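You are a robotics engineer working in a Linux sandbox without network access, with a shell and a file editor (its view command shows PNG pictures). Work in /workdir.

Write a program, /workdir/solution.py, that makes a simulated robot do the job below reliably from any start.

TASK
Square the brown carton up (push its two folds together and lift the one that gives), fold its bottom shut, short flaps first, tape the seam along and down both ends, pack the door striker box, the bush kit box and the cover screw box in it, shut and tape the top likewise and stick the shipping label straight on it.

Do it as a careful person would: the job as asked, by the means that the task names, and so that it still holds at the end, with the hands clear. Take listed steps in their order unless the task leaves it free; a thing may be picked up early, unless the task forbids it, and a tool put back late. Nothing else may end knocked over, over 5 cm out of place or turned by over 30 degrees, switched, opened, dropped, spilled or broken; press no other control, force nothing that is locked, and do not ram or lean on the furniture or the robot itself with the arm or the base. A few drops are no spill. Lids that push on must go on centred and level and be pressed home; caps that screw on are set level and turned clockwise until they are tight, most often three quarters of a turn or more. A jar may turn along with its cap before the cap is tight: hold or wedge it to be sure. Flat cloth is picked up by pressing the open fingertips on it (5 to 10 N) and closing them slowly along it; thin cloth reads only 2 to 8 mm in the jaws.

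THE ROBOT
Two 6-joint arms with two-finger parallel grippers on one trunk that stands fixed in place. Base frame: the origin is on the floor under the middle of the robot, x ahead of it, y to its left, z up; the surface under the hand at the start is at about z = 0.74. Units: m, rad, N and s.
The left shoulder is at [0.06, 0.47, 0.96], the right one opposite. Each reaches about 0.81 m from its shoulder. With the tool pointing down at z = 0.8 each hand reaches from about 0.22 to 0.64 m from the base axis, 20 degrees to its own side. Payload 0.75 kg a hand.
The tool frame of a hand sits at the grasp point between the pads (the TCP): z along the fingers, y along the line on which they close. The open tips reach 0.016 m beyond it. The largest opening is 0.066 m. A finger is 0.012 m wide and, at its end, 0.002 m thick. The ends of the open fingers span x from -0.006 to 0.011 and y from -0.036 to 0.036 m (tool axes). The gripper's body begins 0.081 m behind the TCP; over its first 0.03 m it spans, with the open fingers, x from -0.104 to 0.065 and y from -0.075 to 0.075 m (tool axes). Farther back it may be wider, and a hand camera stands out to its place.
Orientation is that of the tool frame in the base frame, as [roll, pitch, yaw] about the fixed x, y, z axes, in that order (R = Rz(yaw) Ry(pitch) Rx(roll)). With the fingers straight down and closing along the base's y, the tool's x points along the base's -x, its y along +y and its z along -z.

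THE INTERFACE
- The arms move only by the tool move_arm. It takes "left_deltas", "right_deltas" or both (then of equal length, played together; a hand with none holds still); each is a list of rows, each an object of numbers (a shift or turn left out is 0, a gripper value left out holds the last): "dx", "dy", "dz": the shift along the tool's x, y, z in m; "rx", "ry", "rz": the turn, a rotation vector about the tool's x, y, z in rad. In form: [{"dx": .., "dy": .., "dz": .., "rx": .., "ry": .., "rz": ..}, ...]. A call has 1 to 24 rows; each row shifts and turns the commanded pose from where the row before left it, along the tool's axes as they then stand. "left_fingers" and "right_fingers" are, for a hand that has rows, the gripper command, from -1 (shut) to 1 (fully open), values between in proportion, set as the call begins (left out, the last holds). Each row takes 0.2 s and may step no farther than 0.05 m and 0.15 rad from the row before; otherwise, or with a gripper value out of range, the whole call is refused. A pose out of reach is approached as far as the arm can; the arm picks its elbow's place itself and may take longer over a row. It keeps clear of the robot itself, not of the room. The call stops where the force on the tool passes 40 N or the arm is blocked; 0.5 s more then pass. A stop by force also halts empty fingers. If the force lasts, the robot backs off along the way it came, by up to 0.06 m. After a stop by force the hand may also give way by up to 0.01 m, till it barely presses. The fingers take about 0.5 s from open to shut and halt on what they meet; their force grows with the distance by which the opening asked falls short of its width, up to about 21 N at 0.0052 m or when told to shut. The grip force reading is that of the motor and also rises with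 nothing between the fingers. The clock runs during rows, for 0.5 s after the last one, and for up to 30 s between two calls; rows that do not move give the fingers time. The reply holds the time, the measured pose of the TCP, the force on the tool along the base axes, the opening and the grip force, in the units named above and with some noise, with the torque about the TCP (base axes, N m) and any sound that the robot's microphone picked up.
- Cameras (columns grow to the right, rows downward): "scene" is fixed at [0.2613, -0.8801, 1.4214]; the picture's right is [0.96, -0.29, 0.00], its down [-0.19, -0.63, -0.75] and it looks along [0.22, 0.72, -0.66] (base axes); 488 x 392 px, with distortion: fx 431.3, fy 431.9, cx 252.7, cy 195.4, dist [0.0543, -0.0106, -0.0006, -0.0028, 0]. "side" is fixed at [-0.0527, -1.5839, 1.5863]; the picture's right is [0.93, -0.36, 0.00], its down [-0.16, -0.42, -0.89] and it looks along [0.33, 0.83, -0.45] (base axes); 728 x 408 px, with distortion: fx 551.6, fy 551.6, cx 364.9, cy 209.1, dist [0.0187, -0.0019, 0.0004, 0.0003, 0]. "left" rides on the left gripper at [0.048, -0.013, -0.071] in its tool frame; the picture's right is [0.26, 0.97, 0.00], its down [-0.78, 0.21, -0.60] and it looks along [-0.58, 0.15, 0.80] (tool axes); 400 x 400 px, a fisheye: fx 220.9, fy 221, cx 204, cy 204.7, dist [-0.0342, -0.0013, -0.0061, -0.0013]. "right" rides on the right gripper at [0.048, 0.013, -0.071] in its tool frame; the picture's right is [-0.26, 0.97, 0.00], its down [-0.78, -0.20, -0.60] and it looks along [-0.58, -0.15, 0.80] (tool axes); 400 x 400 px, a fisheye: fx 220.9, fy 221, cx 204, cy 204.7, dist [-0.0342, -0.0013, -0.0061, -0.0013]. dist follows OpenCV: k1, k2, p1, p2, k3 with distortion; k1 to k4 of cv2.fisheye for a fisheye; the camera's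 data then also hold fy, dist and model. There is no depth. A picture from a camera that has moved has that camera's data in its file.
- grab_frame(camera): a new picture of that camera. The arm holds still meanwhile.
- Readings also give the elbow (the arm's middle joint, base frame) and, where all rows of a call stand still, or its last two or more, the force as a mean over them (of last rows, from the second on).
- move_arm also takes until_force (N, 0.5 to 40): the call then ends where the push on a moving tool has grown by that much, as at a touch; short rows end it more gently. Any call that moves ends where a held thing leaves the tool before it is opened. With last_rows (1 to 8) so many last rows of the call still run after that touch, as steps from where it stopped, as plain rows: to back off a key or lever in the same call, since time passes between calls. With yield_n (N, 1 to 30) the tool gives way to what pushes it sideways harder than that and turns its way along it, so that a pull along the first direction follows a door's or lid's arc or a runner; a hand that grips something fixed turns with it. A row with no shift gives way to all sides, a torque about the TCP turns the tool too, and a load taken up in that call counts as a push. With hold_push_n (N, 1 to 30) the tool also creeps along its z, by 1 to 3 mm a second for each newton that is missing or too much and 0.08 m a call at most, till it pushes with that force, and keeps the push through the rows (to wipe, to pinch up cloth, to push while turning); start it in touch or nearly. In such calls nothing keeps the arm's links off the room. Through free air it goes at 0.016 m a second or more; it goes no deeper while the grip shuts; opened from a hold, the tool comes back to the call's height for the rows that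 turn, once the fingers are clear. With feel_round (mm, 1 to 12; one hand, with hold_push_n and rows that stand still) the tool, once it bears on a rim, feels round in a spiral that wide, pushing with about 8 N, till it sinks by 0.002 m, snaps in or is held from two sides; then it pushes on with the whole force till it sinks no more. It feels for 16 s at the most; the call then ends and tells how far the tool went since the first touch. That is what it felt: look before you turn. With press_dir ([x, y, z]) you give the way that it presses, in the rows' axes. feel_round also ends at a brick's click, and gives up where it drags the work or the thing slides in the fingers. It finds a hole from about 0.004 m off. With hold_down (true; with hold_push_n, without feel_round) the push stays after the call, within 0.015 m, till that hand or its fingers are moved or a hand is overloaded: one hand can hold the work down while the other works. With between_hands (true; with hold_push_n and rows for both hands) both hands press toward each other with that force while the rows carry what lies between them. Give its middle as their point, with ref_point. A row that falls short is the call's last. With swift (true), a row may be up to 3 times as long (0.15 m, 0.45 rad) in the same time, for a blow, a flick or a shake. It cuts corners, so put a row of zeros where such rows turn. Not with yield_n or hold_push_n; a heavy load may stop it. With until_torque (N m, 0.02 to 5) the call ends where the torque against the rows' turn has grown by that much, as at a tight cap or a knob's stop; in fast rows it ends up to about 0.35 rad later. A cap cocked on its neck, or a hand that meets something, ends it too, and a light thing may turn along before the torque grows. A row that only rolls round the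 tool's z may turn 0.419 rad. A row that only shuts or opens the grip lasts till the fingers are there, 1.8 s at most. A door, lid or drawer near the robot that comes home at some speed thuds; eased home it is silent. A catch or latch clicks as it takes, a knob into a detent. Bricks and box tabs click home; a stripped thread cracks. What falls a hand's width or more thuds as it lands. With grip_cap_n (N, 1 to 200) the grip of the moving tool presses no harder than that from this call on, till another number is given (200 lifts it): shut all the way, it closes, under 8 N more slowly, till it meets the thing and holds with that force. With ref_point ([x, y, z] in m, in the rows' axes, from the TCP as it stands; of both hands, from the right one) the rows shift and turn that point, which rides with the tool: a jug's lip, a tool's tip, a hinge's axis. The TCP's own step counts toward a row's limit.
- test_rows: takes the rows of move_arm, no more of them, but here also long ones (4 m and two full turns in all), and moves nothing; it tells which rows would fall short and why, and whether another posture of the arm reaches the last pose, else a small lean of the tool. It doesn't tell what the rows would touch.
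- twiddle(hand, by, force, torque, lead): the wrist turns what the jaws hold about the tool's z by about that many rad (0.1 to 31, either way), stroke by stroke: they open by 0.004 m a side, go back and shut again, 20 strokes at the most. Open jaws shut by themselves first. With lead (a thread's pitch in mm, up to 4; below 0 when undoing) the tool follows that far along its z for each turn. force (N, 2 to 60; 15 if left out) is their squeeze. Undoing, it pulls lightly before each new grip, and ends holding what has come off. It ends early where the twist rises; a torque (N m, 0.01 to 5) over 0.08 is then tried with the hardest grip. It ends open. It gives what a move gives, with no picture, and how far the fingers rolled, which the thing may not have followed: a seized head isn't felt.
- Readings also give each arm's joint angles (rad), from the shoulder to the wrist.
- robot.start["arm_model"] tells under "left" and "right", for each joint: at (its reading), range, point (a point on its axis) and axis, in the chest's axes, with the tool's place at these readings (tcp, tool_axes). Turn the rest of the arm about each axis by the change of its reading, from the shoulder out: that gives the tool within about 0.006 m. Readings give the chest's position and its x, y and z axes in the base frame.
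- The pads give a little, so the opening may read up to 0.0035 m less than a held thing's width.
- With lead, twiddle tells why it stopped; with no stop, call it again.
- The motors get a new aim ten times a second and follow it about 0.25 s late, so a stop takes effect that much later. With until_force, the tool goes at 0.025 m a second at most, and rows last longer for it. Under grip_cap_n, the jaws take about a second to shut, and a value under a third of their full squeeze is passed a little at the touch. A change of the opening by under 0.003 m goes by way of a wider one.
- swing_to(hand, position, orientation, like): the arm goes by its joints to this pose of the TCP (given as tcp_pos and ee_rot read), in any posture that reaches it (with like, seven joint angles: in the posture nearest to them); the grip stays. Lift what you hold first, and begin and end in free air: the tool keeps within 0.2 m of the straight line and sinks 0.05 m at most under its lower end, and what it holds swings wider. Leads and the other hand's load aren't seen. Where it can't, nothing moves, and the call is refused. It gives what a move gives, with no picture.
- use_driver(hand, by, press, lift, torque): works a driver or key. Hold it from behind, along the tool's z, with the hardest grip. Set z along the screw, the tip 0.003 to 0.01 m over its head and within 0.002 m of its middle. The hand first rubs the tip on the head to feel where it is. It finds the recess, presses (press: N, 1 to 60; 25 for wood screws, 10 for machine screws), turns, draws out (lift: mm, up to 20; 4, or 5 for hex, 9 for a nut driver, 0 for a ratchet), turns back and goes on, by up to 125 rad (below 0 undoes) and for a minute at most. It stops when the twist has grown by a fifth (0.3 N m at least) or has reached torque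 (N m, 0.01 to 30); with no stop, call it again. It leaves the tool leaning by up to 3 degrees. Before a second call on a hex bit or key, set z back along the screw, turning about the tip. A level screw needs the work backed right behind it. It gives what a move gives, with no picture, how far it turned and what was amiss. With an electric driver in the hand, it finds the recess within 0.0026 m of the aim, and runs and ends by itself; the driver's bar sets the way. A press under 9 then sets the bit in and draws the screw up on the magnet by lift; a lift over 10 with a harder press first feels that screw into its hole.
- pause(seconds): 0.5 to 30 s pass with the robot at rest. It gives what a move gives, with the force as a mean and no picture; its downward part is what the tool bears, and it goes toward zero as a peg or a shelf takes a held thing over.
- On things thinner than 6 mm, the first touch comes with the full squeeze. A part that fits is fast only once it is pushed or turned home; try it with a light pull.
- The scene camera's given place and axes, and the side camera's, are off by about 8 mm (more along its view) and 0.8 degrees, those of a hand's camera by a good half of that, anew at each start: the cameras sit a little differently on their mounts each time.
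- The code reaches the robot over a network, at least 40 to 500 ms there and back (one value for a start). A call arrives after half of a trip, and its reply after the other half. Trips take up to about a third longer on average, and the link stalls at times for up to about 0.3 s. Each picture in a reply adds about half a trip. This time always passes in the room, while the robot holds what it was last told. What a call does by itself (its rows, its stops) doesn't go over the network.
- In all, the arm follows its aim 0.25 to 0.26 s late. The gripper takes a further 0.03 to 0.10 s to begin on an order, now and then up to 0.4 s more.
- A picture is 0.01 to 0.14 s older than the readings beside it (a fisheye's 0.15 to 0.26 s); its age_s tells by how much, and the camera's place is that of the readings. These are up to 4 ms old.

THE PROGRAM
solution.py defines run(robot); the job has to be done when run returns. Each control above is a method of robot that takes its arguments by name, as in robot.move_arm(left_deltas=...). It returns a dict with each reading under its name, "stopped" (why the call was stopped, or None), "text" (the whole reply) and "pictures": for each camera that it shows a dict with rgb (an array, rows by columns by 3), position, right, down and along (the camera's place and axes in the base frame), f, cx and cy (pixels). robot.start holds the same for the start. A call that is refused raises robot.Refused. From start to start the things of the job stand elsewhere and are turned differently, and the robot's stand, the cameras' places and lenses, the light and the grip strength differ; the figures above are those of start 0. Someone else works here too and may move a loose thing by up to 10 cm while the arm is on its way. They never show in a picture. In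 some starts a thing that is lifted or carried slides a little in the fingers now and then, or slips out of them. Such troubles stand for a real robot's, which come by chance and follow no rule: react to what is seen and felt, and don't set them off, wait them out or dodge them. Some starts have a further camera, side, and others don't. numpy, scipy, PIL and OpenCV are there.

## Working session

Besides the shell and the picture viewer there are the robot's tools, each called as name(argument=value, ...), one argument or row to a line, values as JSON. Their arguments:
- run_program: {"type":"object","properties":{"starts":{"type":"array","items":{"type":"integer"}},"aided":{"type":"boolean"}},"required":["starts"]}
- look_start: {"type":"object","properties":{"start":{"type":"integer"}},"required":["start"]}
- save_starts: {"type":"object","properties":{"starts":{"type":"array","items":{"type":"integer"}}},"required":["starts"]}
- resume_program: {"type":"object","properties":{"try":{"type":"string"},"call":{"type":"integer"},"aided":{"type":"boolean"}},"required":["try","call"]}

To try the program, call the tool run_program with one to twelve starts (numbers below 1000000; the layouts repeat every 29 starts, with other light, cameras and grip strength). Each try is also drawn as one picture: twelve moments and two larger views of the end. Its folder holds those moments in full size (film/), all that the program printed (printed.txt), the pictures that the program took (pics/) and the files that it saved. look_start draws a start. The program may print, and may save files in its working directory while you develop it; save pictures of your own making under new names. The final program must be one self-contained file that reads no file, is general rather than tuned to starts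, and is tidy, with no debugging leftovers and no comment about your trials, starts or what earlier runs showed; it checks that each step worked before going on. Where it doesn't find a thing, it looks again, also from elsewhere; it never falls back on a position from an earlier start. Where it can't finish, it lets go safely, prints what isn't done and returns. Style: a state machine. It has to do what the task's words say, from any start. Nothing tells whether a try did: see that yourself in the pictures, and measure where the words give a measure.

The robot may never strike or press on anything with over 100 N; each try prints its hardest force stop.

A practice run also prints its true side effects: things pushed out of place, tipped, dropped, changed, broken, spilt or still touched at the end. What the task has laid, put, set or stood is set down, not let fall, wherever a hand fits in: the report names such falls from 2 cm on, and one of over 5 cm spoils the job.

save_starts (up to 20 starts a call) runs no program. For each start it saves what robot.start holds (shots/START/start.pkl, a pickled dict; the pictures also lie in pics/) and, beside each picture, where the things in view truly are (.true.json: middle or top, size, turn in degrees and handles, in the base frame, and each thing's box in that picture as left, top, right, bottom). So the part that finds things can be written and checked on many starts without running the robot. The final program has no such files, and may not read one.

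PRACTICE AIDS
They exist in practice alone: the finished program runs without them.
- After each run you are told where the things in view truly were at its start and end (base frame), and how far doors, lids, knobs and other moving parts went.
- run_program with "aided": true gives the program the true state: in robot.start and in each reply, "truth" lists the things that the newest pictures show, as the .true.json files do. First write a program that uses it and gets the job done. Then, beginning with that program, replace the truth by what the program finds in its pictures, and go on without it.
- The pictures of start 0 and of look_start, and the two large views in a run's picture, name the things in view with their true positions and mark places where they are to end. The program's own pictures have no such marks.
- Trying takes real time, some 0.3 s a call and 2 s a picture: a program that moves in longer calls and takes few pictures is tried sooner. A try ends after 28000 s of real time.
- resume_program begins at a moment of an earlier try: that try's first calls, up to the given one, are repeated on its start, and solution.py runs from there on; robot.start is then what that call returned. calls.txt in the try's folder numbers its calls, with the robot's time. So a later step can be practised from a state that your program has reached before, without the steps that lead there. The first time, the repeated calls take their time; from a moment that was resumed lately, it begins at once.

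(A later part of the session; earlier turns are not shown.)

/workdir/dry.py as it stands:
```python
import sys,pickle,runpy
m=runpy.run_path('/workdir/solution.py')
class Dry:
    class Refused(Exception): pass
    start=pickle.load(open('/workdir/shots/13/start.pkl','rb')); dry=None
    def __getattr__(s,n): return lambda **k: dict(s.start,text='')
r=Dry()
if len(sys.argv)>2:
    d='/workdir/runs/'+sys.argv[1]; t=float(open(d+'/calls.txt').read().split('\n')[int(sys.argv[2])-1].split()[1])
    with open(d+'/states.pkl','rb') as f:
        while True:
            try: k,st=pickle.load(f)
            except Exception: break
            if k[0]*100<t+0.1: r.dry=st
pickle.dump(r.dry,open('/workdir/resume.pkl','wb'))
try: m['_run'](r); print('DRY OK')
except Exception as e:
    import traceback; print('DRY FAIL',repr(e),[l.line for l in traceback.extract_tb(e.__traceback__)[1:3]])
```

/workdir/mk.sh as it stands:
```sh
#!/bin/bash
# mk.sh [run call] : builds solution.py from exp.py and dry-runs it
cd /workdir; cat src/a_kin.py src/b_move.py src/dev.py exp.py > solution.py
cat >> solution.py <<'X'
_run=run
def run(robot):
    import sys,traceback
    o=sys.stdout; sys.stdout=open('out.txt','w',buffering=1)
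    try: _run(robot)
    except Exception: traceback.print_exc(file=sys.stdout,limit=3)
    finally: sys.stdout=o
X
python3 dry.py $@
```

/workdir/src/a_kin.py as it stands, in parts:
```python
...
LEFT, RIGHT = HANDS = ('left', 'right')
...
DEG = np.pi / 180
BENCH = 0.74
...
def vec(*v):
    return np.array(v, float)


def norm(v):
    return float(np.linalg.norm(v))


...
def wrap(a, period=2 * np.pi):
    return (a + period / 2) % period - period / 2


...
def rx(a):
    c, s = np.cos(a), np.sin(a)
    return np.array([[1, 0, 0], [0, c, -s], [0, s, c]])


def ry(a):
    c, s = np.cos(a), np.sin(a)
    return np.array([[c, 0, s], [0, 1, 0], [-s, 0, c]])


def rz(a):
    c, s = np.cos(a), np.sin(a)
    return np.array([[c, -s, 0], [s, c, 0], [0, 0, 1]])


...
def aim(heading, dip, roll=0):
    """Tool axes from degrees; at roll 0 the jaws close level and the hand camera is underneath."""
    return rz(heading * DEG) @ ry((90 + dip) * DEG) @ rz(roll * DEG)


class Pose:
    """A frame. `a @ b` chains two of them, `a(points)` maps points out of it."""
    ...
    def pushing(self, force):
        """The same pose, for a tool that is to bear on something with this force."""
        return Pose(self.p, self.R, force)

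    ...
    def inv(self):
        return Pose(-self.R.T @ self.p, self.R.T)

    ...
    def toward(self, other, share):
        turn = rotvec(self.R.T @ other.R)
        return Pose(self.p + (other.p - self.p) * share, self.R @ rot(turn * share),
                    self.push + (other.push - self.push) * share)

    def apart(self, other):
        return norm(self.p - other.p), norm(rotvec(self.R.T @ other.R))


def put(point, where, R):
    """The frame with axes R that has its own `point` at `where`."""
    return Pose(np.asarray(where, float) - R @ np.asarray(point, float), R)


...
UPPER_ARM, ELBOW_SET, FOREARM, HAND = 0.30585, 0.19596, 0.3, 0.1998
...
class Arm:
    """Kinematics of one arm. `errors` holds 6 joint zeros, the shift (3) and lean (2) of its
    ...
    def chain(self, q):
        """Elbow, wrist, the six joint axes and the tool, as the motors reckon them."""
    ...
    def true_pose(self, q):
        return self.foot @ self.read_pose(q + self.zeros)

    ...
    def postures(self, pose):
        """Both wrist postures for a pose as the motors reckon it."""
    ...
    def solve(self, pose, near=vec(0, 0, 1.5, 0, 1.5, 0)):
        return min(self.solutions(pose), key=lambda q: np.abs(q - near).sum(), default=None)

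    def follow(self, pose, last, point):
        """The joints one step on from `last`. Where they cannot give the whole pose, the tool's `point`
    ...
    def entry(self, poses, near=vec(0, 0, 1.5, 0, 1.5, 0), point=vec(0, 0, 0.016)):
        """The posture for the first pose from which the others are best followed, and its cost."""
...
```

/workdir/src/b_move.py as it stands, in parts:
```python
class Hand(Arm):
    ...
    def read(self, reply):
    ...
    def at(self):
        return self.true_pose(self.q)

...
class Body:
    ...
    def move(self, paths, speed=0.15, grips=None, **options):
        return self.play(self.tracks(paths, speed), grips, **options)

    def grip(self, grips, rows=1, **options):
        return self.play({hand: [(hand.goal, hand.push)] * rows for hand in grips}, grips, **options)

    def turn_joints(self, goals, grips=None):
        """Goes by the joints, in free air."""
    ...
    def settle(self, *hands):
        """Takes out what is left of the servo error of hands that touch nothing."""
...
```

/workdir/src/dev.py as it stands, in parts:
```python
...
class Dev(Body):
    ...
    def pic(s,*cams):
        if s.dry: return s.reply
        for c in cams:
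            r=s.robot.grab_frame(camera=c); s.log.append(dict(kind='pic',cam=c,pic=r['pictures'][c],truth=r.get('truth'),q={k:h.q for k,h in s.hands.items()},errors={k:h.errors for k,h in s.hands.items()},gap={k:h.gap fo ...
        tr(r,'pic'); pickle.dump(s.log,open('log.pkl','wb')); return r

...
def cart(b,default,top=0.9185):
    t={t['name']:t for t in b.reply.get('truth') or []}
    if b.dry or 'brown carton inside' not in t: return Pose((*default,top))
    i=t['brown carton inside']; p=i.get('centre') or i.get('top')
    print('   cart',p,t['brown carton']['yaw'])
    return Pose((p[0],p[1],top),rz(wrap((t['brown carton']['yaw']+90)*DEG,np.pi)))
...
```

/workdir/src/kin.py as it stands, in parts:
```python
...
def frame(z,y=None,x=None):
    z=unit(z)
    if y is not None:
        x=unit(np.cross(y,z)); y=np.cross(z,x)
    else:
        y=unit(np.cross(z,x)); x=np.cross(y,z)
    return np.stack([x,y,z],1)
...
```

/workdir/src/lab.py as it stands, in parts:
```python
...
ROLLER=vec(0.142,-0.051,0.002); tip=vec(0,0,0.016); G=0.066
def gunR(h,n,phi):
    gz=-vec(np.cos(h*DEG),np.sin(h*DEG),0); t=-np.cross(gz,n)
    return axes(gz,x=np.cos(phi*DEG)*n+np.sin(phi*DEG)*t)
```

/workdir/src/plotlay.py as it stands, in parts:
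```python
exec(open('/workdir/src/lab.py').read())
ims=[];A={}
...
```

```bash
cd /workdir; cat >> src/lab.py <<'X'
GH=Pose((-0.052,-0.017,-0.005),aim(0,56,0))
X
cat > /tmp/a.py <<'X'
exec(open('/workdir/src/lab.py').read())
R=Arm(RIGHT); L=Arm(LEFT)
def wd(a,p): return norm(p.p-p.R[:,2]*HAND-a.shoulder)
for top in (0.9185,0.848):
  for x in (0.34,0.38,0.42,0.46):
    print('top',top,'x',x,' (cols h=0,10,..60: startlean/enddist)')
    for y in (-0.28,-0.24,-0.2,-0.16,-0.12,-0.08,-0.04,0.0):
        s=''
        for h in range(0,61,10):
            T=Pose((x,y,top),rz(h*DEG))
            def P(y,z,psi): return T@put(ROLLER,(0,y,z),gunR(0,-Z,psi))@GH
            e=max(wd(R,P(0.125,0.0,-58)),wd(R,P(0.125,-0.06,-58)))
            q=R.postures(P(-0.125,-0.03,-5))[0]
            s+='  %5.2f/%.3f%s'%(wrap(q[5]+np.pi)-np.pi,e,'*' if e<0.595 and -3.03<q[5]<0 else ' ')
        print('%5.2f'%y,s)
X
python3 /tmp/a.py
```

```text
top 0.9185 x 0.34  (cols h=0,10,..60: startlean/enddist)
-0.28   -2.40/0.589*  -3.03/0.547   -3.74/0.503   -4.20/0.455   -4.46/0.405   -4.61/0.354   -4.71/0.302 
-0.24   -2.11/0.627   -2.57/0.586*  -3.26/0.541   -3.91/0.493   -4.29/0.442   -4.50/0.389   -4.63/0.335 
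-0.20   -1.93/0.665   -2.26/0.624   -2.80/0.580*  -3.54/0.531   -4.08/0.479   -4.37/0.424   -4.54/0.368 
-0.16   -1.81/0.703   -2.07/0.663   -2.47/0.618   -3.13/0.569   -3.82/0.517   -4.22/0.461   -4.43/0.403 
-0.12   -1.73/0.742   -1.95/0.702   -2.26/0.657   -2.78/0.608   -3.51/0.555   -4.04/0.498   -4.31/0.439 
-0.08   -1.69/0.780   -1.87/0.741   -2.13/0.696   -2.54/0.647   -3.21/0.593   -3.83/0.535   -4.18/0.475 
-0.04   -1.66/0.819   -1.82/0.780   -2.04/0.735   -2.39/0.686   -2.95/0.631   -3.60/0.573   -4.02/0.512 
 0.00   -1.65/0.858   -1.80/0.819   -2.00/0.774   -2.29/0.725   -2.77/0.670   -3.39/0.611   -3.86/0.549 
top 0.9185 x 0.38  (cols h=0,10,..60: startlean/enddist)
-0.28   -2.46/0.598   -3.11/0.553   -3.81/0.505   -4.23/0.453   -4.47/0.399   -4.60/0.344   -4.69/0.289 
-0.24   -2.19/0.635   -2.67/0.591*  -3.39/0.543   -4.00/0.491   -4.33/0.437   -4.51/0.380   -4.62/0.323 
-0.20   -2.00/0.673   -2.36/0.629   -2.96/0.581*  -3.69/0.529   -4.15/0.474   -4.39/0.417   -4.53/0.358 
-0.16   -1.88/0.711   -2.16/0.668   -2.62/0.620   -3.32/0.568   -3.93/0.512   -4.26/0.454   -4.44/0.393 
-0.12   -1.80/0.749   -2.03/0.706   -2.39/0.659   -2.98/0.607   -3.67/0.551   -4.10/0.491   -4.33/0.430 
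-0.08   -1.75/0.788   -1.95/0.745   -2.24/0.698   -2.72/0.645   -3.40/0.589   -3.92/0.529   -4.20/0.467 
-0.04   -1.73/0.826   -1.90/0.784   -2.15/0.737   -2.55/0.684   -3.15/0.628   -3.72/0.567   -4.06/0.504 
 0.00   -1.72/0.865   -1.88/0.823   -2.10/0.776   -2.44/0.723   -2.97/0.667   -3.53/0.606   -3.91/0.542 
top 0.9185 x 0.42  (cols h=0,10,..60: startlean/enddist)
-0.28   -2.51/0.610   -3.18/0.562   -3.86/0.510   -4.25/0.455   -4.45/0.398   -4.58/0.339   -4.65/0.281 
-0.24   -2.24/0.647   -2.76/0.599   -3.50/0.548   -4.04/0.493   -4.33/0.435   -4.49/0.376   -4.59/0.316 
-0.20   -2.07/0.684   -2.46/0.637   -3.10/0.586   -3.78/0.531   -4.18/0.473   -4.39/0.413   -4.51/0.351 
-0.16   -1.95/0.721   -2.25/0.675   -2.76/0.624   -3.47/0.569   -3.99/0.511   -4.27/0.450   -4.42/0.388 
-0.12   -1.87/0.759   -2.12/0.713   -2.52/0.663   -3.16/0.608   -3.77/0.549   -4.13/0.488   -4.31/0.425 
-0.08   -1.83/0.797   -2.04/0.752   -2.37/0.701   -2.90/0.647   -3.54/0.588   -3.96/0.526   -4.19/0.462 
-0.04   -1.80/0.835   -1.99/0.790   -2.27/0.740   -2.72/0.685   -3.32/0.627   -3.79/0.564   -4.06/0.500 
 0.00   -1.79/0.873   -1.97/0.829   -2.21/0.779   -2.60/0.725   -3.13/0.666   -3.62/0.603   -3.93/0.538 
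top 0.9185 x 0.46  (cols h=0,10,..60: startlean/enddist)
-0.28   -2.55/0.624   -3.23/0.573   -3.88/0.518   -4.23/0.460   -4.42/0.400   -4.53/0.339   -4.60/0.279 
-0.24   -2.30/0.660   -2.85/0.610   -3.57/0.555   -4.06/0.498   -4.31/0.437   -4.45/0.375   -4.54/0.314 
-0.20   -2.13/0.697   -2.55/0.647   -3.22/0.593   -3.83/0.535   -4.18/0.475   -4.36/0.412   -4.46/0.349 
-0.16   -2.02/0.733   -2.35/0.684   -2.91/0.631   -3.57/0.573   -4.01/0.513   -4.25/0.450   -4.37/0.386 
-0.12   -1.95/0.770   -2.22/0.722   -2.67/0.669   -3.30/0.612   -3.83/0.551   -4.12/0.488   -4.28/0.423 
-0.08   -1.90/0.808   -2.13/0.760   -2.50/0.707   -3.06/0.650   -3.62/0.589   -3.98/0.526   -4.16/0.461 
-0.04   -1.88/0.845   -2.08/0.798   -2.40/0.746   -2.88/0.689   -3.43/0.628   -3.82/0.564   -4.04/0.499 
 0.00   -1.87/0.883   -2.06/0.837   -2.34/0.785   -2.75/0.728   -3.26/0.667   -3.67/0.603   -3.91/0.537 
top 0.848 x 0.34  (cols h=0,10,..60: startlean/enddist)
-0.28   -2.05/0.575*  -2.82/0.532*  -4.19/0.486   -4.65/0.437   -4.83/0.385   -4.92/0.330   -4.98/0.275 
-0.24   -1.77/0.614   -2.13/0.572*  -3.28/0.526   -4.44/0.476   -4.73/0.423   -4.85/0.367   -4.92/0.310 
-0.20   -1.62/0.653   -1.85/0.611   -2.32/0.565*  -3.98/0.516   -4.60/0.462   -4.77/0.405   -4.85/0.346 
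-0.16   -1.52/0.692   -1.69/0.651   -1.95/0.605   -2.91/0.555*  -4.39/0.501   -4.67/0.443   -4.77/0.383 
-0.12   -1.46/0.731   -1.61/0.690   -1.80/0.645   -2.23/0.595*  -3.94/0.540   -4.53/0.482   -4.68/0.420 
-0.08   -1.43/0.770   -1.56/0.730   -1.72/0.684   -2.00/0.634   -3.13/0.579   -4.30/0.520   -4.56/0.458 
-0.04   -1.43/0.809   -1.54/0.770   -1.69/0.724   -1.92/0.674   -2.58/0.618   -3.96/0.559   -4.39/0.496 
 0.00   -1.44/0.849   -1.55/0.809   -1.68/0.764   -1.89/0.713   -2.37/0.658   -3.54/0.598   -4.18/0.535 
top 0.848 x 0.38  (cols h=0,10,..60: startlean/enddist)
-0.28   -2.02/0.585*  -2.91/0.538*  -4.35/0.488   -4.70/0.435   -4.83/0.379   -4.90/0.320   -4.94/0.260 
-0.24   -1.79/0.623   -2.16/0.577*  -3.66/0.528   -4.54/0.474   -4.74/0.418   -4.83/0.358   -4.88/0.297 
-0.20   -1.65/0.661   -1.88/0.616   -2.51/0.567*  -4.24/0.514   -4.63/0.457   -4.76/0.397   -4.82/0.334 
-0.16   -1.57/0.700   -1.74/0.656   -2.05/0.607   -3.48/0.554   -4.45/0.496   -4.66/0.436   -4.74/0.372 
-0.12   -1.52/0.738   -1.66/0.695   -1.88/0.646   -2.57/0.593*  -4.15/0.536   -4.52/0.475   -4.65/0.411 
-0.08   -1.49/0.777   -1.62/0.734   -1.81/0.686   -2.22/0.633   -3.61/0.575   -4.33/0.514   -4.52/0.449 
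-0.04   -1.49/0.816   -1.61/0.774   -1.78/0.726   -2.09/0.673   -3.04/0.615   -4.06/0.553   -4.37/0.488 
 0.00   -1.50/0.855   -1.62/0.813   -1.78/0.765   -2.05/0.712   -2.72/0.654   -3.74/0.593   -4.19/0.527 
top 0.848 x 0.42  (cols h=0,10,..60: startlean/enddist)
-0.28   -1.99/0.597   -3.05/0.547   -4.42/0.494   -4.69/0.437   -4.80/0.377   -4.85/0.315   -4.89/0.251 
-0.24   -1.80/0.634   -2.21/0.586*  -3.92/0.533   -4.55/0.476   -4.72/0.416   -4.79/0.354   -4.83/0.289 
-0.20   -1.68/0.672   -1.93/0.624   -2.82/0.572*  -4.32/0.515   -4.61/0.455   -4.71/0.393   -4.77/0.327 
-0.16   -1.61/0.710   -1.80/0.663   -2.22/0.611   -3.82/0.555   -4.45/0.495   -4.61/0.432   -4.69/0.366 
-0.12   -1.57/0.748   -1.73/0.702   -2.01/0.650   -3.03/0.594   -4.20/0.534   -4.48/0.471   -4.59/0.405 
-0.08   -1.55/0.787   -1.70/0.741   -1.93/0.690   -2.54/0.634   -3.82/0.574   -4.31/0.511   -4.47/0.444 
-0.04   -1.55/0.825   -1.69/0.780   -1.89/0.729   -2.33/0.674   -3.38/0.614   -4.09/0.550   -4.33/0.484 
 0.00   -1.57/0.864   -1.70/0.819   -1.89/0.769   -2.25/0.713   -3.04/0.653   -3.83/0.590   -4.16/0.523 
top 0.848 x 0.46  (cols h=0,10,..60: startlean/enddist)
-0.28   -2.00/0.611   -3.21/0.559   -4.41/0.502   -4.65/0.442   -4.74/0.379   -4.79/0.314   -4.82/0.249 
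-0.24   -1.82/0.648   -2.32/0.596   -4.02/0.541   -4.52/0.481   -4.66/0.418   -4.73/0.353   -4.76/0.287 
-0.20   -1.73/0.685   -2.02/0.634   -3.18/0.579   -4.30/0.520   -4.55/0.457   -4.65/0.392   -4.70/0.325 
-0.16   -1.67/0.722   -1.89/0.673   -2.49/0.618   -3.93/0.559   -4.40/0.497   -4.55/0.432   -4.62/0.364 
-0.12   -1.64/0.760   -1.82/0.711   -2.21/0.657   -3.37/0.598   -4.18/0.536   -4.42/0.471   -4.52/0.404 
-0.08   -1.62/0.798   -1.79/0.749   -2.09/0.696   -2.88/0.638   -3.89/0.576   -4.26/0.510   -4.41/0.443 
-0.04   -1.63/0.836   -1.78/0.788   -2.04/0.735   -2.61/0.677   -3.56/0.615   -4.07/0.550   -4.27/0.482 
 0.00   -1.65/0.874   -1.79/0.827   -2.02/0.774   -2.48/0.717   -3.27/0.655   -3.86/0.589   -4.12/0.522 
```

```bash
cd /workdir
sed -n '/^def run/,/^_run/p' runs/045_start13/solution.py | head -40; cut -c1-110 runs/045_start13/out.txt | head -40; sed -n 90,114p runs/045_start13/calls.txt | tr '\n' ';'; sed -n '/^def run/,/^_run/p' runs/044_start13/solution.py | head -40
```

```text
def run(robot):
    b=Dev(robot,13); L,R=b.left,b.right; b.verbose=False
    T=Pose((0.375,-0.0985,0.918),rz(-1*DEG))
    def pinch(h,a,out=0): return T@Pose(R=rz(0 if h is L else np.pi))@Pose((0.0767,0,-0.002),ry(-a*DEG))@put(tip,(0,0.085+out,0.058),aim(-90,15,0))
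    def far(a,off=0,f=0): return (T@put(tip+Y*0.034,flap(X,vec(0.0767,0.07,-0.002),a,0.044,np.interp(a,(0,90),(0.002,0.007))+off),aim(-90,50,0))).pushing(-f*(T.R@ry(-a*DEG)@X))
    def rep(a): tr(b.reply,a); print('      ',L.force,R.force,((L.at.p-L.aim.p)*1e3).round(),((R.at.p-R.aim.p)*1e3).round(),L.gap,R.gap)
    b.move({L:pinch(L,55)},0.1); b.grip({L:0.02}); b.move({L:[pinch(L,48,0.05),pinch(L,48,0.06)+Z*0.05]},0.1); rep('free')
    b.turn_joints({L:L.solve(far(35,0.03))},{L:G}); rep('over')
    for a,f in ((45,0),(60,3),(75,5),(80,5)): b.move({L:far(a,0,f)},0.06); rep(a)
    b.grip({R:0.008}); b.move({R:pinch(R,78,0.06)},0.1); rep('free')
    b.move({L:far(90,0,15)},0.06); rep(90)
    b.move({R:R.aim+vec(0,-0.05,0.06)})
    Gn=Pose((0.484,-0.516,0.769),rz(10*DEG)); H=Pose((-0.052,-0.017,-0.005),aim(0,56,0))
    b.turn_joints({R:R.solve(Gn@H+Z*0.12)},{R:0.05}); b.move({R:Gn@H},0.08); b.settle(R); b.grip({R:0}); rep('gun')
    R.load=(0.55,H.inv(0.01,0,0)); R.bears_at=H.inv(ROLLER)
    b.move({R:Gn@H+Z*0.2},0.08); rep('up'); b.pic('right')
    def P(y,z,psi,f=(0,0,0)): return (T@put(ROLLER,(0,y,z),gunR(0,-Z,psi))@H).pushing(T.R@vec(*f))
    path=[P(-0.16,-0.045,20),P(-0.125,-0.045,20),P(-0.125,0,20),P(0,0.012,10)]
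    q,c=R.entry(path,R.goal,R.bears_at); print(q,c)
    b.move({R:R.aim+Z*0.08}); b.turn_joints({R:q}); b.settle(R); rep('ready')
    b.pic('scene','right')
    b.move({R:[P(-0.125,-0.045,20),P(-0.125,-0.045,20,(0,5,0))]},0.03); rep('wall'); b.pic('scene')
    b.move({R:P(-0.125,0,20,(0,5,2))},0.03); rep('edge'); b.pic('scene')
    b.move({R:[P(-0.1134-0.0115*np.cos(a),0.0115*np.sin(a),20,(0,5*np.cos(a)+2*np.sin(a),2*np.cos(a)-6*np.sin(a))) for a in (0.5,1,1.57)]},0.02); rep('top'); b.pic('scene')
    b.move({R:P(-0.02,0.0115,10,(0,2,-6))},0.04); rep('mid'); b.pic('scene','right')
_run=run
def run(robot):
    import sys,traceback
    o=sys.stdout; sys.stdout=open('out.txt','w',buffering=1)
    try: _run(robot)
    except Exception: traceback.print_exc(file=sys.stdout,limit=3)
    finally: sys.stdout=o
   T free carton [0.299, -0.094, 0.867] y-91 t90 bbf=45.2 btf=1.2 fbf=76.5 lbf=89.2 lw=88.4 rbf=88.5 rw=88.4
       [-0.7 -0.8 -3.8] [-2.2 -1.2  3.4] [-1.  0. -0.] [-0.  1.  6.] 0.0203 0.0023
   T over carton [0.298, -0.094, 0.867] y-90 t90 bbf=46.2 btf=1.2 fbf=76.7 lbf=89.4 lw=87.4 rbf=88.6 rw=87.4
       [-5.4  4.6 -0.7] [-1.7 -0.3  2.9] [3. 3. 2.] [-0.  1.  5.] 0.0659 0.0023
   T 45 carton [0.298, -0.094, 0.867] y-90 t90 bbf=45.3 fbf=76.7 lbf=89.4 lw=87.5 rbf=88.6 rw=87.5
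       [ 5.3 -5.2  1. ] [-2.7  1.7  2.7] [ 3.  1. -0.] [0. 1. 5.] 0.0659 0.0023
   T 60 carton [0.297, -0.094, 0.866] y-90 t90 bbf=55.5 fbf=76.7 lbf=89.3 lw=87.7 rbf=88.8 rw=87.7
       [ 6.5 -5.7  2.5] [-3.2 -0.3  2.9] [4. 3. 1.] [-0.  1.  5.] 0.0659 0.0023
   T 75 carton [0.297, -0.094, 0.866] y-90 t90 bbf=67 fbf=76.7 lbf=89.3 lw=87.7 rbf=89.1 rw=87.7
       [ 7.2 -5.3  3.5] [-3.6  0.   2.7] [6. 3. 4.] [-0.  1.  5.] 0.0659 0.0023
   T 80 carton [0.297, -0.094, 0.866] y-90 t90 bbf=68.8 fbf=76.8 lbf=89.4 lw=87.7 rbf=89.1 rw=87.7
       [ 5.5 -1.9  5.7] [-2.4 -1.5  1.8] [6. 3. 6.] [-0.  1.  5.] 0.0659 0.0023
   T free carton [0.297, -0.095, 0.866] y-89 t90 bbf=68.5 fbf=75.8 lbf=89.3 lw=87.4 rbf=89.1 rw=87.4
       [ 4.5 -1.9  5.6] [ 4.3  0.5 -2.5] [5. 2. 6.] [-1.  1.  5.] 0.0659 0.009
   T 90 carton [0.296, -0.095, 0.866] y-89 t90 bbf=80.8 fbf=84.3 lbf=89.6 lw=87.4 rbf=89.5 rw=87.4
       [ 1.9 -1.  13.6] [ 3.5  0.6 -2.4] [5. 2. 5.] [-1.  1.  4.] 0.0651 0.009
   T gun carton [0.296, -0.095, 0.866] y-89 t90 bbf=86.9 fbf=88.2 ftf=1 lbf=89.7 lw=87.4 rbf=89.6 gun [0.484, 
       [ 2.  -0.7 11.7] [-3.8  0.4  2.7] [4. 2. 1.] [ 2. -1. -0.] 0.0651 0.0218
   T up carton [0.296, -0.095, 0.866] y-89 t90 bbf=88 fbf=88.9 ftf=1.1 lbf=89.7 lw=87.4 rbf=89.6 gun [0.482, -
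       [ 1.9 -0.7 11.6] [ 0.4  0.8 -7.4] [3. 2. 1.] [-1.  1. -1.] 0.0651 0.0218
   T pic carton [0.296, -0.095, 0.866] y-89 t90 bbf=88 fbf=88.9 ftf=1.1 lbf=89.7 lw=87.4 rbf=89.6 gun [0.482, 
[ 0.48531575 -0.60063547  2.48683915 -0.7565462   0.3244454  -1.80785382] 1.2208124116808066
   T ready carton [0.295, -0.095, 0.866] y-89 t90 bbf=89.1 fbf=89.7 ftf=1.4 lbf=89.7 lw=87.4 rbf=89.7 gun [0.3
       [ 1.1 -0.7 10.9] [ 2.7  3.1 -2.4] [ 3.  2. -0.] [-1.  1.  1.] 0.0651 0.0218
   T pic carton [0.295, -0.095, 0.866] y-89 t90 bbf=89.2 fbf=89.7 ftf=1.4 lbf=89.7 lw=87.4 rbf=89.7 gun [0.373
   T wall carton [0.295, -0.095, 0.866] y-89 t90 bbf=89.5 fbf=89.9 ftf=1.5 lbf=89.7 lw=87.4 rbf=89.7 gun [0.37
       [ 1.5  0.9 11.7] [-2.4 -5.9 -4.8] [ 3.  2. -0.] [-1.  2. -5.] 0.0651 0.0218
   T pic carton [0.295, -0.095, 0.866] y-89 t90 bbf=89.5 fbf=89.9 ftf=1.5 lbf=89.7 lw=87.4 rbf=89.7 gun [0.372
   T edge carton [0.295, -0.095, 0.866] y-89 t90 bbf=89.7 fbf=90 ftf=1.5 lbf=89.7 lw=87.4 rbf=89.7 gun [0.373,
       [ 0.5  0.8 11.9] [ 0.8 -2.3 -7.2] [ 3.  2. -0.] [-1.  3. -2.] 0.0651 0.0218
   T pic carton [0.295, -0.095, 0.866] y-89 t90 bbf=89.7 fbf=90 ftf=1.5 lbf=89.7 lw=87.4 rbf=89.7 gun [0.373, 
   T top carton [0.295, -0.095, 0.866] y-89 t90 bbf=89.7 fbf=90 ftf=1.5 lbf=89.7 lw=87.4 rbf=89.7 gun [0.374, 
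       [ 0.6  0.6 11.4] [-2.2 -5.7 -5.7] [ 3.  2. -0.] [  2.  -4. -11.] 0.0651 0.0218
   T pic carton [0.295, -0.095, 0.866] y-89 t90 bbf=89.7 fbf=90 ftf=1.5 lbf=89.7 lw=87.4 rbf=89.7 gun [0.374, 
r 276.3 r79 [ 0.38  -0.186  1.115] e [ 17. -26. -15.] [-6.  1. -3.] F [ -2. -18.  -7.] g26.5 ['heard: rip, rip
   T mid carton [0.297, -0.093, 0.868] y-89 t90 bbf=90.2 fbf=90.2 lbf=89.9 lw=87.4 rbf=89.9 gun [0.389, -0.241
       [ 0.1  5.9 14.7] [ -1.9 -17.5  -6.8] [ 5.  5. -1.] [ 17. -26. -15.] 0.0651 0.0265
   T pic carton [0.297, -0.093, 0.868] y-89 t90 bbf=90.2 fbf=90.3 lbf=89.9 lw=87.4 rbf=89.9 gun [0.389, -0.241
90 231.5 s move_arm;91 232.9 s move_arm;92 233.9 s move_arm;93 235.7 s move_arm;94 239.5 s move_arm;95 240.9 s move_arm;96 241.8 s move_arm;97 242.6 s move_arm;98 243.4 s move_arm;99 244.4 s move_arm;100 245.6 s move_arm;101 246.4 s move_arm;102 247.6 s move_arm;103 250.7 s move_arm;104 252.9 s move_arm;105 253.7 s move_arm;106 255.2 s move_arm;107 258.5 s move_arm;108 258.6 s grab_frame;109 259.9 s move_arm;110 264.9 s move_arm;111 265.7 s move_arm;112 265.8 s grab_frame;113 265.9 s grab_frame;114 268.0 s move_arm;def run(robot):
    b=Dev(robot,13); L,R=b.left,b.right; b.verbose=False
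    T=Pose((0.3735,-0.1005,0.918),rz(-1.5*DEG))
    def pinch(h,a,out=0): return T@Pose(R=rz(0 if h is L else np.pi))@Pose((0.0767,0,-0.002),ry(-a*DEG))@put(tip,(0,0.085+out,0.058),aim(-90,15,0))
    def wedge(z): return T@put(tip,(-0.028,0,z),aim(180,96,0))
    def press(z,f=0,y=0.06): return (T@put(tip,(0,y,z),aim(-90,60,0))).pushing(-f*Z)
    def rep(a): tr(b.reply,a); print('      ',L.force,R.force,((L.at.p-L.aim.p)*1e3).round(),((R.at.p-R.aim.p)*1e3).round(),L.gap,R.gap)
    def path(h): return [pinch(h,0,0.08)+Z*0.04,pinch(h,0,0.05),pinch(h,0),pinch(h,40),pinch(h,80),pinch(h,60,0.05)]
    b.move({R:R.aim+Z*0.1}); b.turn_joints({R:R.solve(wedge(0.12)),L:L.entry(path(L))[0]},{L:0.04,R:G})
    b.move({L:path(L)[1:3],R:[wedge(0.06),wedge(0.025)]},0.1); b.settle(L,R); b.grip({L:0}); rep('pinch')
    b.move({R:wedge(-0.018)},0.05); rep('wedge')
    b.move({L:[pinch(L,a).pushing(-3*Z) for a in (15,30,45,55)]},0.08); rep(55)
    b.move({R:wedge(0.12)},0.1,grips={R:0.04}); rep('out')
    b.move({L:[pinch(L,a).pushing(-3*Z) for a in (70,80)],R:[R.aim-Y*0.08,R.aim-Y*0.16]},0.1); rep(80)
    b.turn_joints({R:R.entry(path(R))[0]}); b.move({R:path(R)[1:3]},0.1); b.settle(R); b.grip({R:0}); rep('pinch')
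    for a in (15,30,45,60,70,80): b.move({R:pinch(R,a),L:pinch(L,80).pushing(-3*Z*(1-a/80))},0.08); rep(a)
    b.grip({L:0,R:0},2); rep('hold')
    b.move({h:pinch(h,55) for h in (L,R)},0.1); b.grip({L:0.014,R:0.014}); b.move({h:pinch(h,50,0.06) for h in (L,R)},0.1); rep('free')
    b.move({h:h.aim+Z*0.06 for h in (L,R)})
    b.turn_joints({L:L.solve(press(0.09))},{L:G}); rep('over')
    for z,f in ((0.045,0),(0.025,6),(0.006,10),(0.005,15)): b.move({L:press(z,f)},0.06); rep(z)
    b.pic('scene')
_run=run
def run(robot):
    import sys,traceback
    o=sys.stdout; sys.stdout=open('out.txt','w',buffering=1)
    try: _run(robot)
    except Exception: traceback.print_exc(file=sys.stdout,limit=3)
    finally: sys.stdout=o
```

```bash
cd /workdir; cat > src/d_room.py <<'X'


# ---------------------------------------------------------------- keeping clear

PALM = np.array([(-0.002, y, -0.084, 0.022) for y in (-0.056, -0.028, 0, 0.028, 0.056)] + [
    (-0.013, 0, -0.113, 0.03), (-0.095, 0, -0.114, 0.032), (0.05, 0, -0.079, 0.024), (0, 0, -0.15, 0.036)])
FINGER = np.array([(0.0025, 0.002, 0.008, 0.008), (0.003, 0.008, -0.015, 0.014), (0.003, 0.016, -0.045, 0.024)])


def balls(frame, shape):
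    """A shape, given as rows of (x, y, z, radius), moved into a frame."""
    return np.c_[frame(shape[:, :3]), shape[:, 3]]


def rod(a, b, radius, count):
    return np.c_[np.linspace(a, b, count), np.full(count, radius)]


def arm_shape(arm, q, gap=0.066, held=np.zeros((0, 4))):
    elbow, wrist, _, tool = arm.chain(q + arm.zeros)
    finger = FINGER + (0, gap / 2, 0, 0)
    hand = balls(tool, np.vstack([finger, finger * (1, -1, 1, 1), PALM, held]))
    return balls(arm.foot, np.vstack([hand, rod(wrist, elbow, 0.042, 8), rod(elbow, arm.shoulder, 0.05, 7)]))


def between(a, b):
    """The clear distance between two shapes."""
    return float((np.linalg.norm(a[:, None, :3] - b[:, :3], axis=2) - a[:, None, 3] - b[:, 3]).min())


class Block:
    """An upright box: its frame lies in the middle of its underside."""

    def __init__(self, frame, size):
        self.frame, self.half = frame, np.array(size) / 2
        self.inward = (frame + Z * self.half[2]).inv

    def distance(self, shape):
        out = np.abs(self.inward(shape[:, :3])) - self.half
        return float((np.linalg.norm(np.maximum(out, 0), axis=1) + np.minimum(out.max(1), 0) - shape[:, 3]).min())


FURNITURE = [Block(Pose((0.62, 0, 0)), (0.78, 3, BENCH)), Block(Pose((-0.02, 0, 0)), (0.44, 1.24, 0.835)),
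             Block(Pose((-0.22, 0, 0)), (0.1, 0.5, 2)), Block(Pose((1.1, 0, 0)), (0.24, 3, 2))]
X
cat >> src/lab.py <<'X'
GUNS=np.vstack([rod((-0.14,-0.017,0),(-0.04,-0.017,0),0.019,5),[(0.031+0.026*np.cos(a),0.008+0.026*np.sin(a),0,0.031) for a in np.arange(8)*np.pi/4],[(0.1,-0.03,0,0.03),(0.135,-0.043,0.012,0.018),(0.135,-0.043,-0.012,0.018)]])
GC=Pose((-0.056,-0.017,-0.009),aim(180,90,0))
def wd(a,p): return norm(p.p-p.R[:,2]*HAND-a.shoulder)
def flap(out,hinge,a,r,off=0.002):
    a=a*DEG; return hinge+r*(Z*np.cos(a)-out*np.sin(a))+off*(out*np.cos(a)+Z*np.sin(a))
def trace(arm,poses,point=tip):
    q,c=arm.entry(poses,point=point)
    if q is None: return None
    Q=[q]; lean=0
    for a,b in zip(poses,poses[1:]):
        n=int(max(a.apart(b)[0]/0.02,a.apart(b)[1]/0.1))+1
        for k in range(n):
            p=a.toward(b,(k+1)/n); q=arm.follow(p,q,point)
            if q is None: return None
            lean=max(lean,arm.true_pose(q).apart(p)[1])
        Q.append(q)
    return np.array(Q),lean/DEG
X
cat > /tmp/a.py <<'X'
exec(open('/workdir/src/lab.py').read())
R=Arm(RIGHT); L=Arm(LEFT)
print(GC.R[:,0])
def S(t): return '  --' if t is None else '%4.0f'%t[1]
for top in (0.9185,0.848):
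 for x,y in ((0.37,-0.1),(0.37,-0.06),(0.41,-0.08),(0.37,-0.14)):
  for h in (10,25,35,45):
    T=Pose((x,y,top),rz(h*DEG))
    def P(y,z,psi): return T@put(ROLLER,(0,y,z),gunR(0,-Z,psi))@GC
    st=[P(-0.15,-0.035,45),P(-0.125,-0.035,45),P(-0.125,0,45),P(-0.11,0.012,0),P(0,0.012,-10),P(0.11,0.012,-20),P(0.125,0,-58),P(0.125,-0.065,-58),P(0.125,-0.065,-30)]
    t=trace(R,st,GC.inv(ROLLER))
    def pinch(a_,a,out=0): return T@Pose(R=rz(0 if a_ is L else np.pi))@Pose((0.0767,0,-0.002),ry(-a*DEG))@put(tip,(0,0.085+out,0.058),aim(-90,15,0))
    pl,pr=[trace(a,[pinch(a,0,0.04),pinch(a,0),pinch(a,40),pinch(a,80),pinch(a,80,0.04)]) for a in (L,R)]
    h1=L.solve(T@put(tip,(0,0.07,0.005),aim(-90,50,0)))
    best=(-1,0,0)
    if t:
      SR=[arm_shape(R,q,0.022,balls(GC.inv,GUNS)) for q in t[0]]
      for hd in (-100,-120,-140,-160):
        for dip in (45,55,65):
            p=T@put(tip,(0.05,0.03,0),aim(hd,dip,0)); q=L.solve(p)
            if q is not None and wd(L,p)<0.595: best=max(best,(round(min(between(arm_shape(L,q,0),s) for s in SR[6:]),3),hd,dip))
    print(top,x,y,h,'stroke',S(t),'wd %.2f'%max(wd(R,p) for p in st),'q4 %.2f'%(np.abs(t[0][:,4]).min() if t else 0),'furn %.3f'%(min(f.distance(s) for s in SR for f in FURNITURE) if t else 0),'pinch',S(pl),S(pr),'%.2f'%wd(R,pinch(R,80,0.04)),'hold1 %.3f'%(between(arm_shape(L,h1),SR[4]) if t and h1 is not None else -1),'hold2',best)
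X
python3 /tmp/a.py
```

```text
[ 1. -0. -0.]
0.9185 0.37 -0.1 10 stroke    4 wd 0.62 q4 0.86 furn 0.075 pinch    0    0 0.41 hold1 0.019 hold2 (-0.037, -100, 55)
0.9185 0.37 -0.1 25 stroke    0 wd 0.55 q4 0.53 furn 0.075 pinch    0    0 0.49 hold1 0.019 hold2 (0.013, -140, 45)
0.9185 0.37 -0.1 35 stroke    0 wd 0.50 q4 0.48 furn 0.074 pinch    0    0 0.54 hold1 0.019 hold2 (0.041, -160, 45)
0.9185 0.37 -0.1 45 stroke    0 wd 0.44 q4 0.48 furn 0.058 pinch    0    8 0.59 hold1 0.019 hold2 (0.041, -160, 45)
0.9185 0.37 -0.06 10 stroke   12 wd 0.66 q4 0.92 furn 0.075 pinch    0    0 0.41 hold1 0.019 hold2 (-0.022, -120, 45)
0.9185 0.37 -0.06 25 stroke    0 wd 0.59 q4 0.58 furn 0.075 pinch    0    0 0.50 hold1 0.019 hold2 (0.011, -140, 45)
0.9185 0.37 -0.06 35 stroke    0 wd 0.53 q4 0.47 furn 0.074 pinch    0    0 0.55 hold1 0.019 hold2 (0.041, -160, 45)
0.9185 0.37 -0.06 45 stroke    0 wd 0.48 q4 0.49 furn 0.058 pinch    0    6 0.61 hold1 0.019 hold2 (0.041, -160, 45)
0.9185 0.41 -0.08 10 stroke    9 wd 0.65 q4 0.80 furn 0.075 pinch    0    0 0.45 hold1 0.019 hold2 (-0.033, -120, 45)
0.9185 0.41 -0.08 25 stroke    0 wd 0.57 q4 0.51 furn 0.075 pinch    0    0 0.53 hold1 0.019 hold2 (-0.007, -140, 45)
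0.9185 0.41 -0.08 35 stroke    0 wd 0.52 q4 0.46 furn 0.075 pinch    0    0 0.59 hold1 0.019 hold2 (0.013, -140, 45)
0.9185 0.41 -0.08 45 stroke    0 wd 0.46 q4 0.45 furn 0.075 pinch    0   15 0.64 hold1 0.019 hold2 (0.041, -160, 45)
0.9185 0.37 -0.14 10 stroke    0 wd 0.58 q4 0.76 furn 0.075 pinch    0    0 0.40 hold1 0.019 hold2 (-0.037, -100, 55)
0.9185 0.37 -0.14 25 stroke    0 wd 0.51 q4 0.48 furn 0.075 pinch    0    0 0.49 hold1 0.019 hold2 (-0.017, -120, 45)
0.9185 0.37 -0.14 35 stroke    0 wd 0.46 q4 0.51 furn 0.074 pinch    0    0 0.54 hold1 0.019 hold2 (0.013, -140, 45)
0.9185 0.37 -0.14 45 stroke    0 wd 0.40 q4 0.47 furn 0.058 pinch    0   10 0.58 hold1 0.019 hold2 (0.041, -160, 45)
0.848 0.37 -0.1 10 stroke    6 wd 0.61 q4 1.01 furn 0.035 pinch    0    0 0.42 hold1 0.019 hold2 (-0.023, -120, 45)
0.848 0.37 -0.1 25 stroke    0 wd 0.54 q4 0.78 furn 0.013 pinch    0    0 0.50 hold1 0.019 hold2 (0.013, -140, 45)
0.848 0.37 -0.1 35 stroke    0 wd 0.49 q4 0.74 furn 0.013 pinch    0    0 0.55 hold1 0.019 hold2 (0.041, -160, 45)
0.848 0.37 -0.1 45 stroke    0 wd 0.43 q4 0.73 furn 0.013 pinch    0   10 0.60 hold1 0.019 hold2 (0.041, -160, 45)
0.848 0.37 -0.06 10 stroke   14 wd 0.65 q4 1.05 furn 0.035 pinch    0    0 0.42 hold1 0.019 hold2 (-0.017, -120, 45)
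0.848 0.37 -0.06 25 stroke    0 wd 0.58 q4 0.80 furn 0.013 pinch    0    0 0.51 hold1 0.019 hold2 (0.013, -140, 45)
0.848 0.37 -0.06 35 stroke    0 wd 0.53 q4 0.72 furn 0.013 pinch    0    0 0.56 hold1 0.019 hold2 (0.041, -160, 45)
0.848 0.37 -0.06 45 stroke    0 wd 0.47 q4 0.71 furn 0.013 pinch    0   13 0.61 hold1 0.019 hold2 (0.041, -160, 45)
0.848 0.41 -0.08 10 stroke   11 wd 0.64 q4 0.95 furn 0.035 pinch    0    0 0.46 hold1 0.019 hold2 (-0.037, -100, 55)
0.848 0.41 -0.08 25 stroke    0 wd 0.56 q4 0.75 furn 0.016 pinch    0    0 0.54 hold1 0.019 hold2 (0.005, -140, 45)
0.848 0.41 -0.08 35 stroke    0 wd 0.51 q4 0.70 furn 0.013 pinch    0    8 0.59 hold1 0.019 hold2 (0.041, -160, 45)
0.848 0.41 -0.08 45 stroke    0 wd 0.45 q4 0.68 furn 0.013 pinch    0   -- 0.64 hold1 0.019 hold2 (0.041, -160, 45)
0.848 0.37 -0.14 10 stroke    0 wd 0.57 q4 0.95 furn 0.035 pinch    0    0 0.41 hold1 0.019 hold2 (-0.037, -100, 55)
0.848 0.37 -0.14 25 stroke    0 wd 0.50 q4 0.77 furn 0.013 pinch    0    0 0.49 hold1 0.019 hold2 (0.013, -140, 45)
0.848 0.37 -0.14 35 stroke    0 wd 0.45 q4 0.77 furn 0.013 pinch    0    0 0.54 hold1 0.019 hold2 (0.013, -140, 45)
0.848 0.37 -0.14 45 stroke    0 wd 0.40 q4 0.74 furn 0.013 pinch    0    8 0.59 hold1 0.019 hold2 (0.041, -160, 45)
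```

```bash
cd /workdir; sed -i 's#cat src/a_kin.py src/b_move.py src/dev.py#cat src/a_kin.py src/b_move.py src/c_cam.py src/d_room.py src/dev.py#' mk.sh
cat >> src/dev.py <<'X'
GC=Pose((-0.056,-0.017,-0.009),aim(180,90,0)); NOSE=vec(0.15,-0.051,-0.029)
X
cat > exp.py <<'X'
def run(robot):
    b=Dev(robot,13); L,R=b.left,b.right
    T=Pose((0.3735,-0.097,0.9185),rz(0*DEG))
    def press(T,h,z,f): return (T@Pose(R=rz(0 if h is L else np.pi))@put(tip,(0,0.07,z),aim(-90,50,0))).pushing(-f*Z)
    b.move({R:R.aim+vec(0,-0.02,0.08)}); b.turn_joints({R:R.solve(press(T,R,0.06,0))},{R:G}); b.move({R:press(T,R,0.005,10)},0.05)
    T2=Pose((0.375,-0.09,0.9185),rz(33*DEG))
    b.move({h:[press(T.toward(T2,s),h,0.005,10) for s in (0,0.25,0.5,0.75,1)] for h in (L,R)},0.04)
    b.move({L:press(T2,L,0.005,14),R:press(T2,R,0.08,0)},0.06)
    b.reply=dict(b.reply,truth=b.pic('scene').get('truth'))
    T=cart(b,(0.375,-0.09)); T=T2 if b.dry else T@Pose((0,-0.003,0),rz(-1.2*DEG)); b.mem['T']=T
    Gn=Pose((0.484,-0.516,0.769),rz(10*DEG))
    def up(a): return put(NOSE,Gn(NOSE-X*0.1*(1-np.cos(a*DEG))),Gn.R@ry(a*DEG))@GC
    b.turn_joints({R:R.solve(Gn@GC+Z*0.12)},{R:0.05}); b.move({R:Gn@GC},0.08); b.settle(R); b.grip({R:0}); b.pic('right')
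    R.load=(0.4,np.zeros(3)); R.bears_at=GC.inv(ROLLER)
    b.move({R:[up(a) for a in range(10,81,10)]},0.08); b.pic('right')
    R.load=(0.65,GC.inv(0.01,0,0))
    b.move({R:[up(90)+Z*0.02,up(90)+Z*0.1]},0.06); b.pic('right','scene'); print((R.at@GC.inv).p)
    def P(y,z,psi,f=(0,0,0)): return (T@put(ROLLER,(0,y,z),gunR(0,-Z,psi))@GC).pushing(T.R@vec(*f))
    b.move({R:P(-0.16,-0.035,45)},0.1); b.settle(R); b.pic('right','scene'); print((R.at@GC.inv).p)
X
./mk.sh 045_start13 102 | tail -12
```

```text
r [ 0.356 -0.329  1.069] [-0.17  0.12  2.06  1.32  1.84 -0.85]
r [ 0.374 -0.177  0.991] [ 0.48  0.04  1.92  0.79  0.93 -1.45]
r [ 0.374 -0.177  0.936] [ 0.48  0.13  2.02  0.9   0.81 -1.62]
l [ 0.331 -0.023  0.936] [ 1.1   0.35  1.67 -0.15  0.39  0.2 ]
r [ 0.419 -0.157  0.936] [ 0.44  0.48  1.47  0.74  1.33 -1.9 ]
l [ 0.331 -0.023  0.936] [ 1.1   0.35  1.67 -0.15  0.39  0.2 ]
r [ 0.419 -0.157  1.011] [ 0.44  0.41  1.33  0.72  1.5  -1.76]
r [ 0.432 -0.542  0.88 ] [-0.21  0.21  1.93  0.03  0.97  2.78]
r [ 0.432 -0.542  0.88 ] [-0.21  0.21  1.93  0.03  0.97  2.78]
r [ 0.432 -0.542  0.76 ] [-0.21  0.49  2.01  0.03  0.62  2.78]
r [ 0.432 -0.542  0.76 ] [-0.21  0.49  2.01  0.03  0.62  2.78]
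DRY FAIL Trouble('the right hand cannot follow its path at [ 0.519 -0.527  0.94 ]') ["b.move({R:[up(a) for a in range(10,81,10)]},0.08); b.pic('right')", 'return self.play(self.tracks(paths, speed), grips, **options)']
```

```bash
cd /workdir; cat >> src/dev.py <<'X'
HUB=vec(0.031,0.008,0)
HULL=np.array([(-0.03,0.03,-0.029),(0.05,0.03,-0.029),(0.15,-0.05,-0.029)]+[HUB+(0.053*np.cos(a),0.053*np.sin(a),-0.024) for a in np.arange(0,3.2,0.1)])
def tipped(x,y,yaw,a):
    R=rz(yaw*DEG)@ry(a*DEG/4)@rx(-a*DEG); p=put(HUB,(x,y,0),R)
    return p+Z*(BENCH-p(HULL)[:,2].min())
X
python3 - <<'X'
s=open('/workdir/exp.py').read()
i=s.index("    R.load=(0.4"); j=s.index("    def P(y")
s=s[:i]+'''    R.load=(0.15,np.zeros(3)); R.bears_at=GC.inv(HUB)
    b.move({R:[tipped(0.5,-0.55,yaw,a)@GC for yaw,a in ((30,0),(60,0),(80,10),(95,25),(105,40),(112,55),(118,70),(123,82))]},0.08); b.pic('right'); print((R.at@GC.inv).p)
    R.load=(0.65,GC.inv(0.01,0,0)); R.bears_at=GC.inv(ROLLER)
    b.move({R:[tipped(0.5,-0.55,123,90)@GC+Z*z for z in (0.005,0.05)]},0.06); b.pic('right','scene'); print((R.at@GC.inv).p)
'''+s[j:]
open('/workdir/exp.py','w').write(s)
X
./mk.sh 045_start13 102 | tail -6
```

```text
[ 0.51523732 -0.57141915  0.81395074]
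r [ 0.546 -0.604  0.899] [-0.67  0.7   1.88  1.89  1.38 -1.42]
[ 0.51393121 -0.57145219  0.86224151]
r [ 0.561 -0.356  0.999] [ 0.01  0.28  2.18  2.49  0.99 -1.94]
[ 0.53814735 -0.33755273  0.94784672]
DRY OK
```

resume_program(
  try="045_start13",
  call=102,
  aided=true,
)

```text
start 13: the program ran to its end; ended at 286 s after 21 calls; force stops 0; side effects: sp carton back bottom is still touched; sp carton front bottom is still touched; sp gun is still touched; picture: runs/057_start13/film.png
truly, at the start (base frame, m): brown carton middle [0.44, -0.125, 0.742], turned -90.0 degrees; door striker box middle [0.323, 0.072, 0.761], turned -169.0 degrees; brown carton inside top [0.395, -0.125, 0.818], turned -90.0 degrees; bush kit box middle [0.507, 0.082, 0.758], turned -10.0 degrees; cover screw box middle [0.472, 0.201, 0.755], turned -42.0 degrees; shipping label middle [0.588, 0.13, 0.815], turned -90.0 degrees; brown carton left bottom flap middle [0.355, -0.09, 0.748], turned to 0.0 degrees (shut 90.0, open 0.0); brown carton front bottom flap middle [0.351, -0.125, 0.742], turned to 0.0 degrees (shut 90.0, open 0.0); brown carton left wall middle [0.44, -0.09, 0.748], turned to 2.0 degrees (shut 90.0, open 0.0); brown carton back bottom flap middle [0.351, -0.275, 0.751], turned to 0.0 degrees (shut 90.0, open 0.0); brown carton back wall middle [0.44, -0.275, 0.751], turned to 178.0 degrees (shut 90.0, open 0.0); brown carton right bottom flap middle [0.355, -0.31, 0.744], turned to -0.0 degrees (shut 90.0, open 0.0); brown carton left top flap middle [0.525, -0.09, 0.748], turned to 0.0 degrees (shut 90.0, open 0.0); brown carton right wall middle [0.44, -0.31, 0.744], turned to 2.0 degrees (shut 90.0, open 0.0); brown carton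 front top flap middle [0.529, -0.125, 0.742], turned to 0.0 degrees (shut 90.0, open 0.0); brown carton back top flap middle [0.529, -0.275, 0.751], turned to 0.0 degrees (shut 90.0, open 0.0)
truly, at the end (base frame, m): brown carton middle [0.304, -0.126, 0.866], turned -60.0 degrees; door striker box middle [0.323, 0.072, 0.761], turned -169.0 degrees; brown carton inside top [0.371, -0.088, 0.911], turned -60.0 degrees; bush kit box middle [0.507, 0.082, 0.758], turned -10.0 degrees; cover screw box middle [0.472, 0.201, 0.755], turned -42.0 degrees; shipping label middle [0.588, 0.13, 0.815], turned -90.0 degrees; brown carton left bottom flap middle [0.334, -0.027, 0.913], turned to 89.6 degrees (shut 90.0, open 0.0); brown carton left wall middle [0.317, 0.007, 0.866], turned to 88.2 degrees (shut 90.0, open 0.0); red tape gun middle [0.513, -0.351, 0.948], turned 125.0 degrees; brown carton front bottom flap middle [0.337, -0.107, 0.919], turned to 87.0 degrees (shut 90.0, open 0.0); brown carton back bottom flap middle [0.407, -0.073, 0.92], turned to 85.2 degrees (shut 90.0, open 0.0); brown carton back wall middle [0.44, -0.054, 0.867], turned to 91.8 degrees (shut 90.0, open 0.0); brown carton right bottom flap middle [0.409, -0.153, 0.914], turned to 89.5 degrees (shut 90.0, open 0.0); brown carton left top flap middle [0.317, 0.007, 0.781], turned to 0.0 degrees (shut 90.0, open 0.0); brown carton front top flap middle [0.307, -0.125, 0.778], turned to 4.1 degrees (shut 90.0, open 0.0); brown carton back top flap middle [0.441, -0.053, 0.778], turned to -1.3 degrees (shut 90.0, open 0.0)
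truly, parts that move: brown carton left bottom flap turns from 90 (shut) to 0 (open) degrees: 0 at the start, 0 to 90 on the way, 89.6 at the end; brown carton front bottom flap turns from 90 (shut) to 0 (open) degrees: 0 at the start, 0 to 90.3 on the way, 87 at the end; brown carton left wall turns from 90 (shut) to 0 (open) degrees: 2 at the start, 2 to 88.5 on the way, 88.2 at the end; brown carton back bottom flap turns from 90 (shut) to 0 (open) degrees: 0 at the start, 0 to 90.3 on the way, 85.2 at the end; brown carton back wall turns from 90 (shut) to 0 (open) degrees: 178 at the start, 91.5 to 178 on the way, 91.8 at the end; brown carton right bottom flap turns from 90 (shut) to 0 (open) degrees: -0 at the start, -0 to 90 on the way, 89.5 at the end; brown carton left top flap turns from 90 (shut) to 0 (open) degrees: 0 at the start, 0 to 0 on the way, 0 at the end; brown carton right wall turns from 90 (shut) to 0 (open) degrees: 2 at the start, 2 to 88.5 on the way, 88.3 at the end
```

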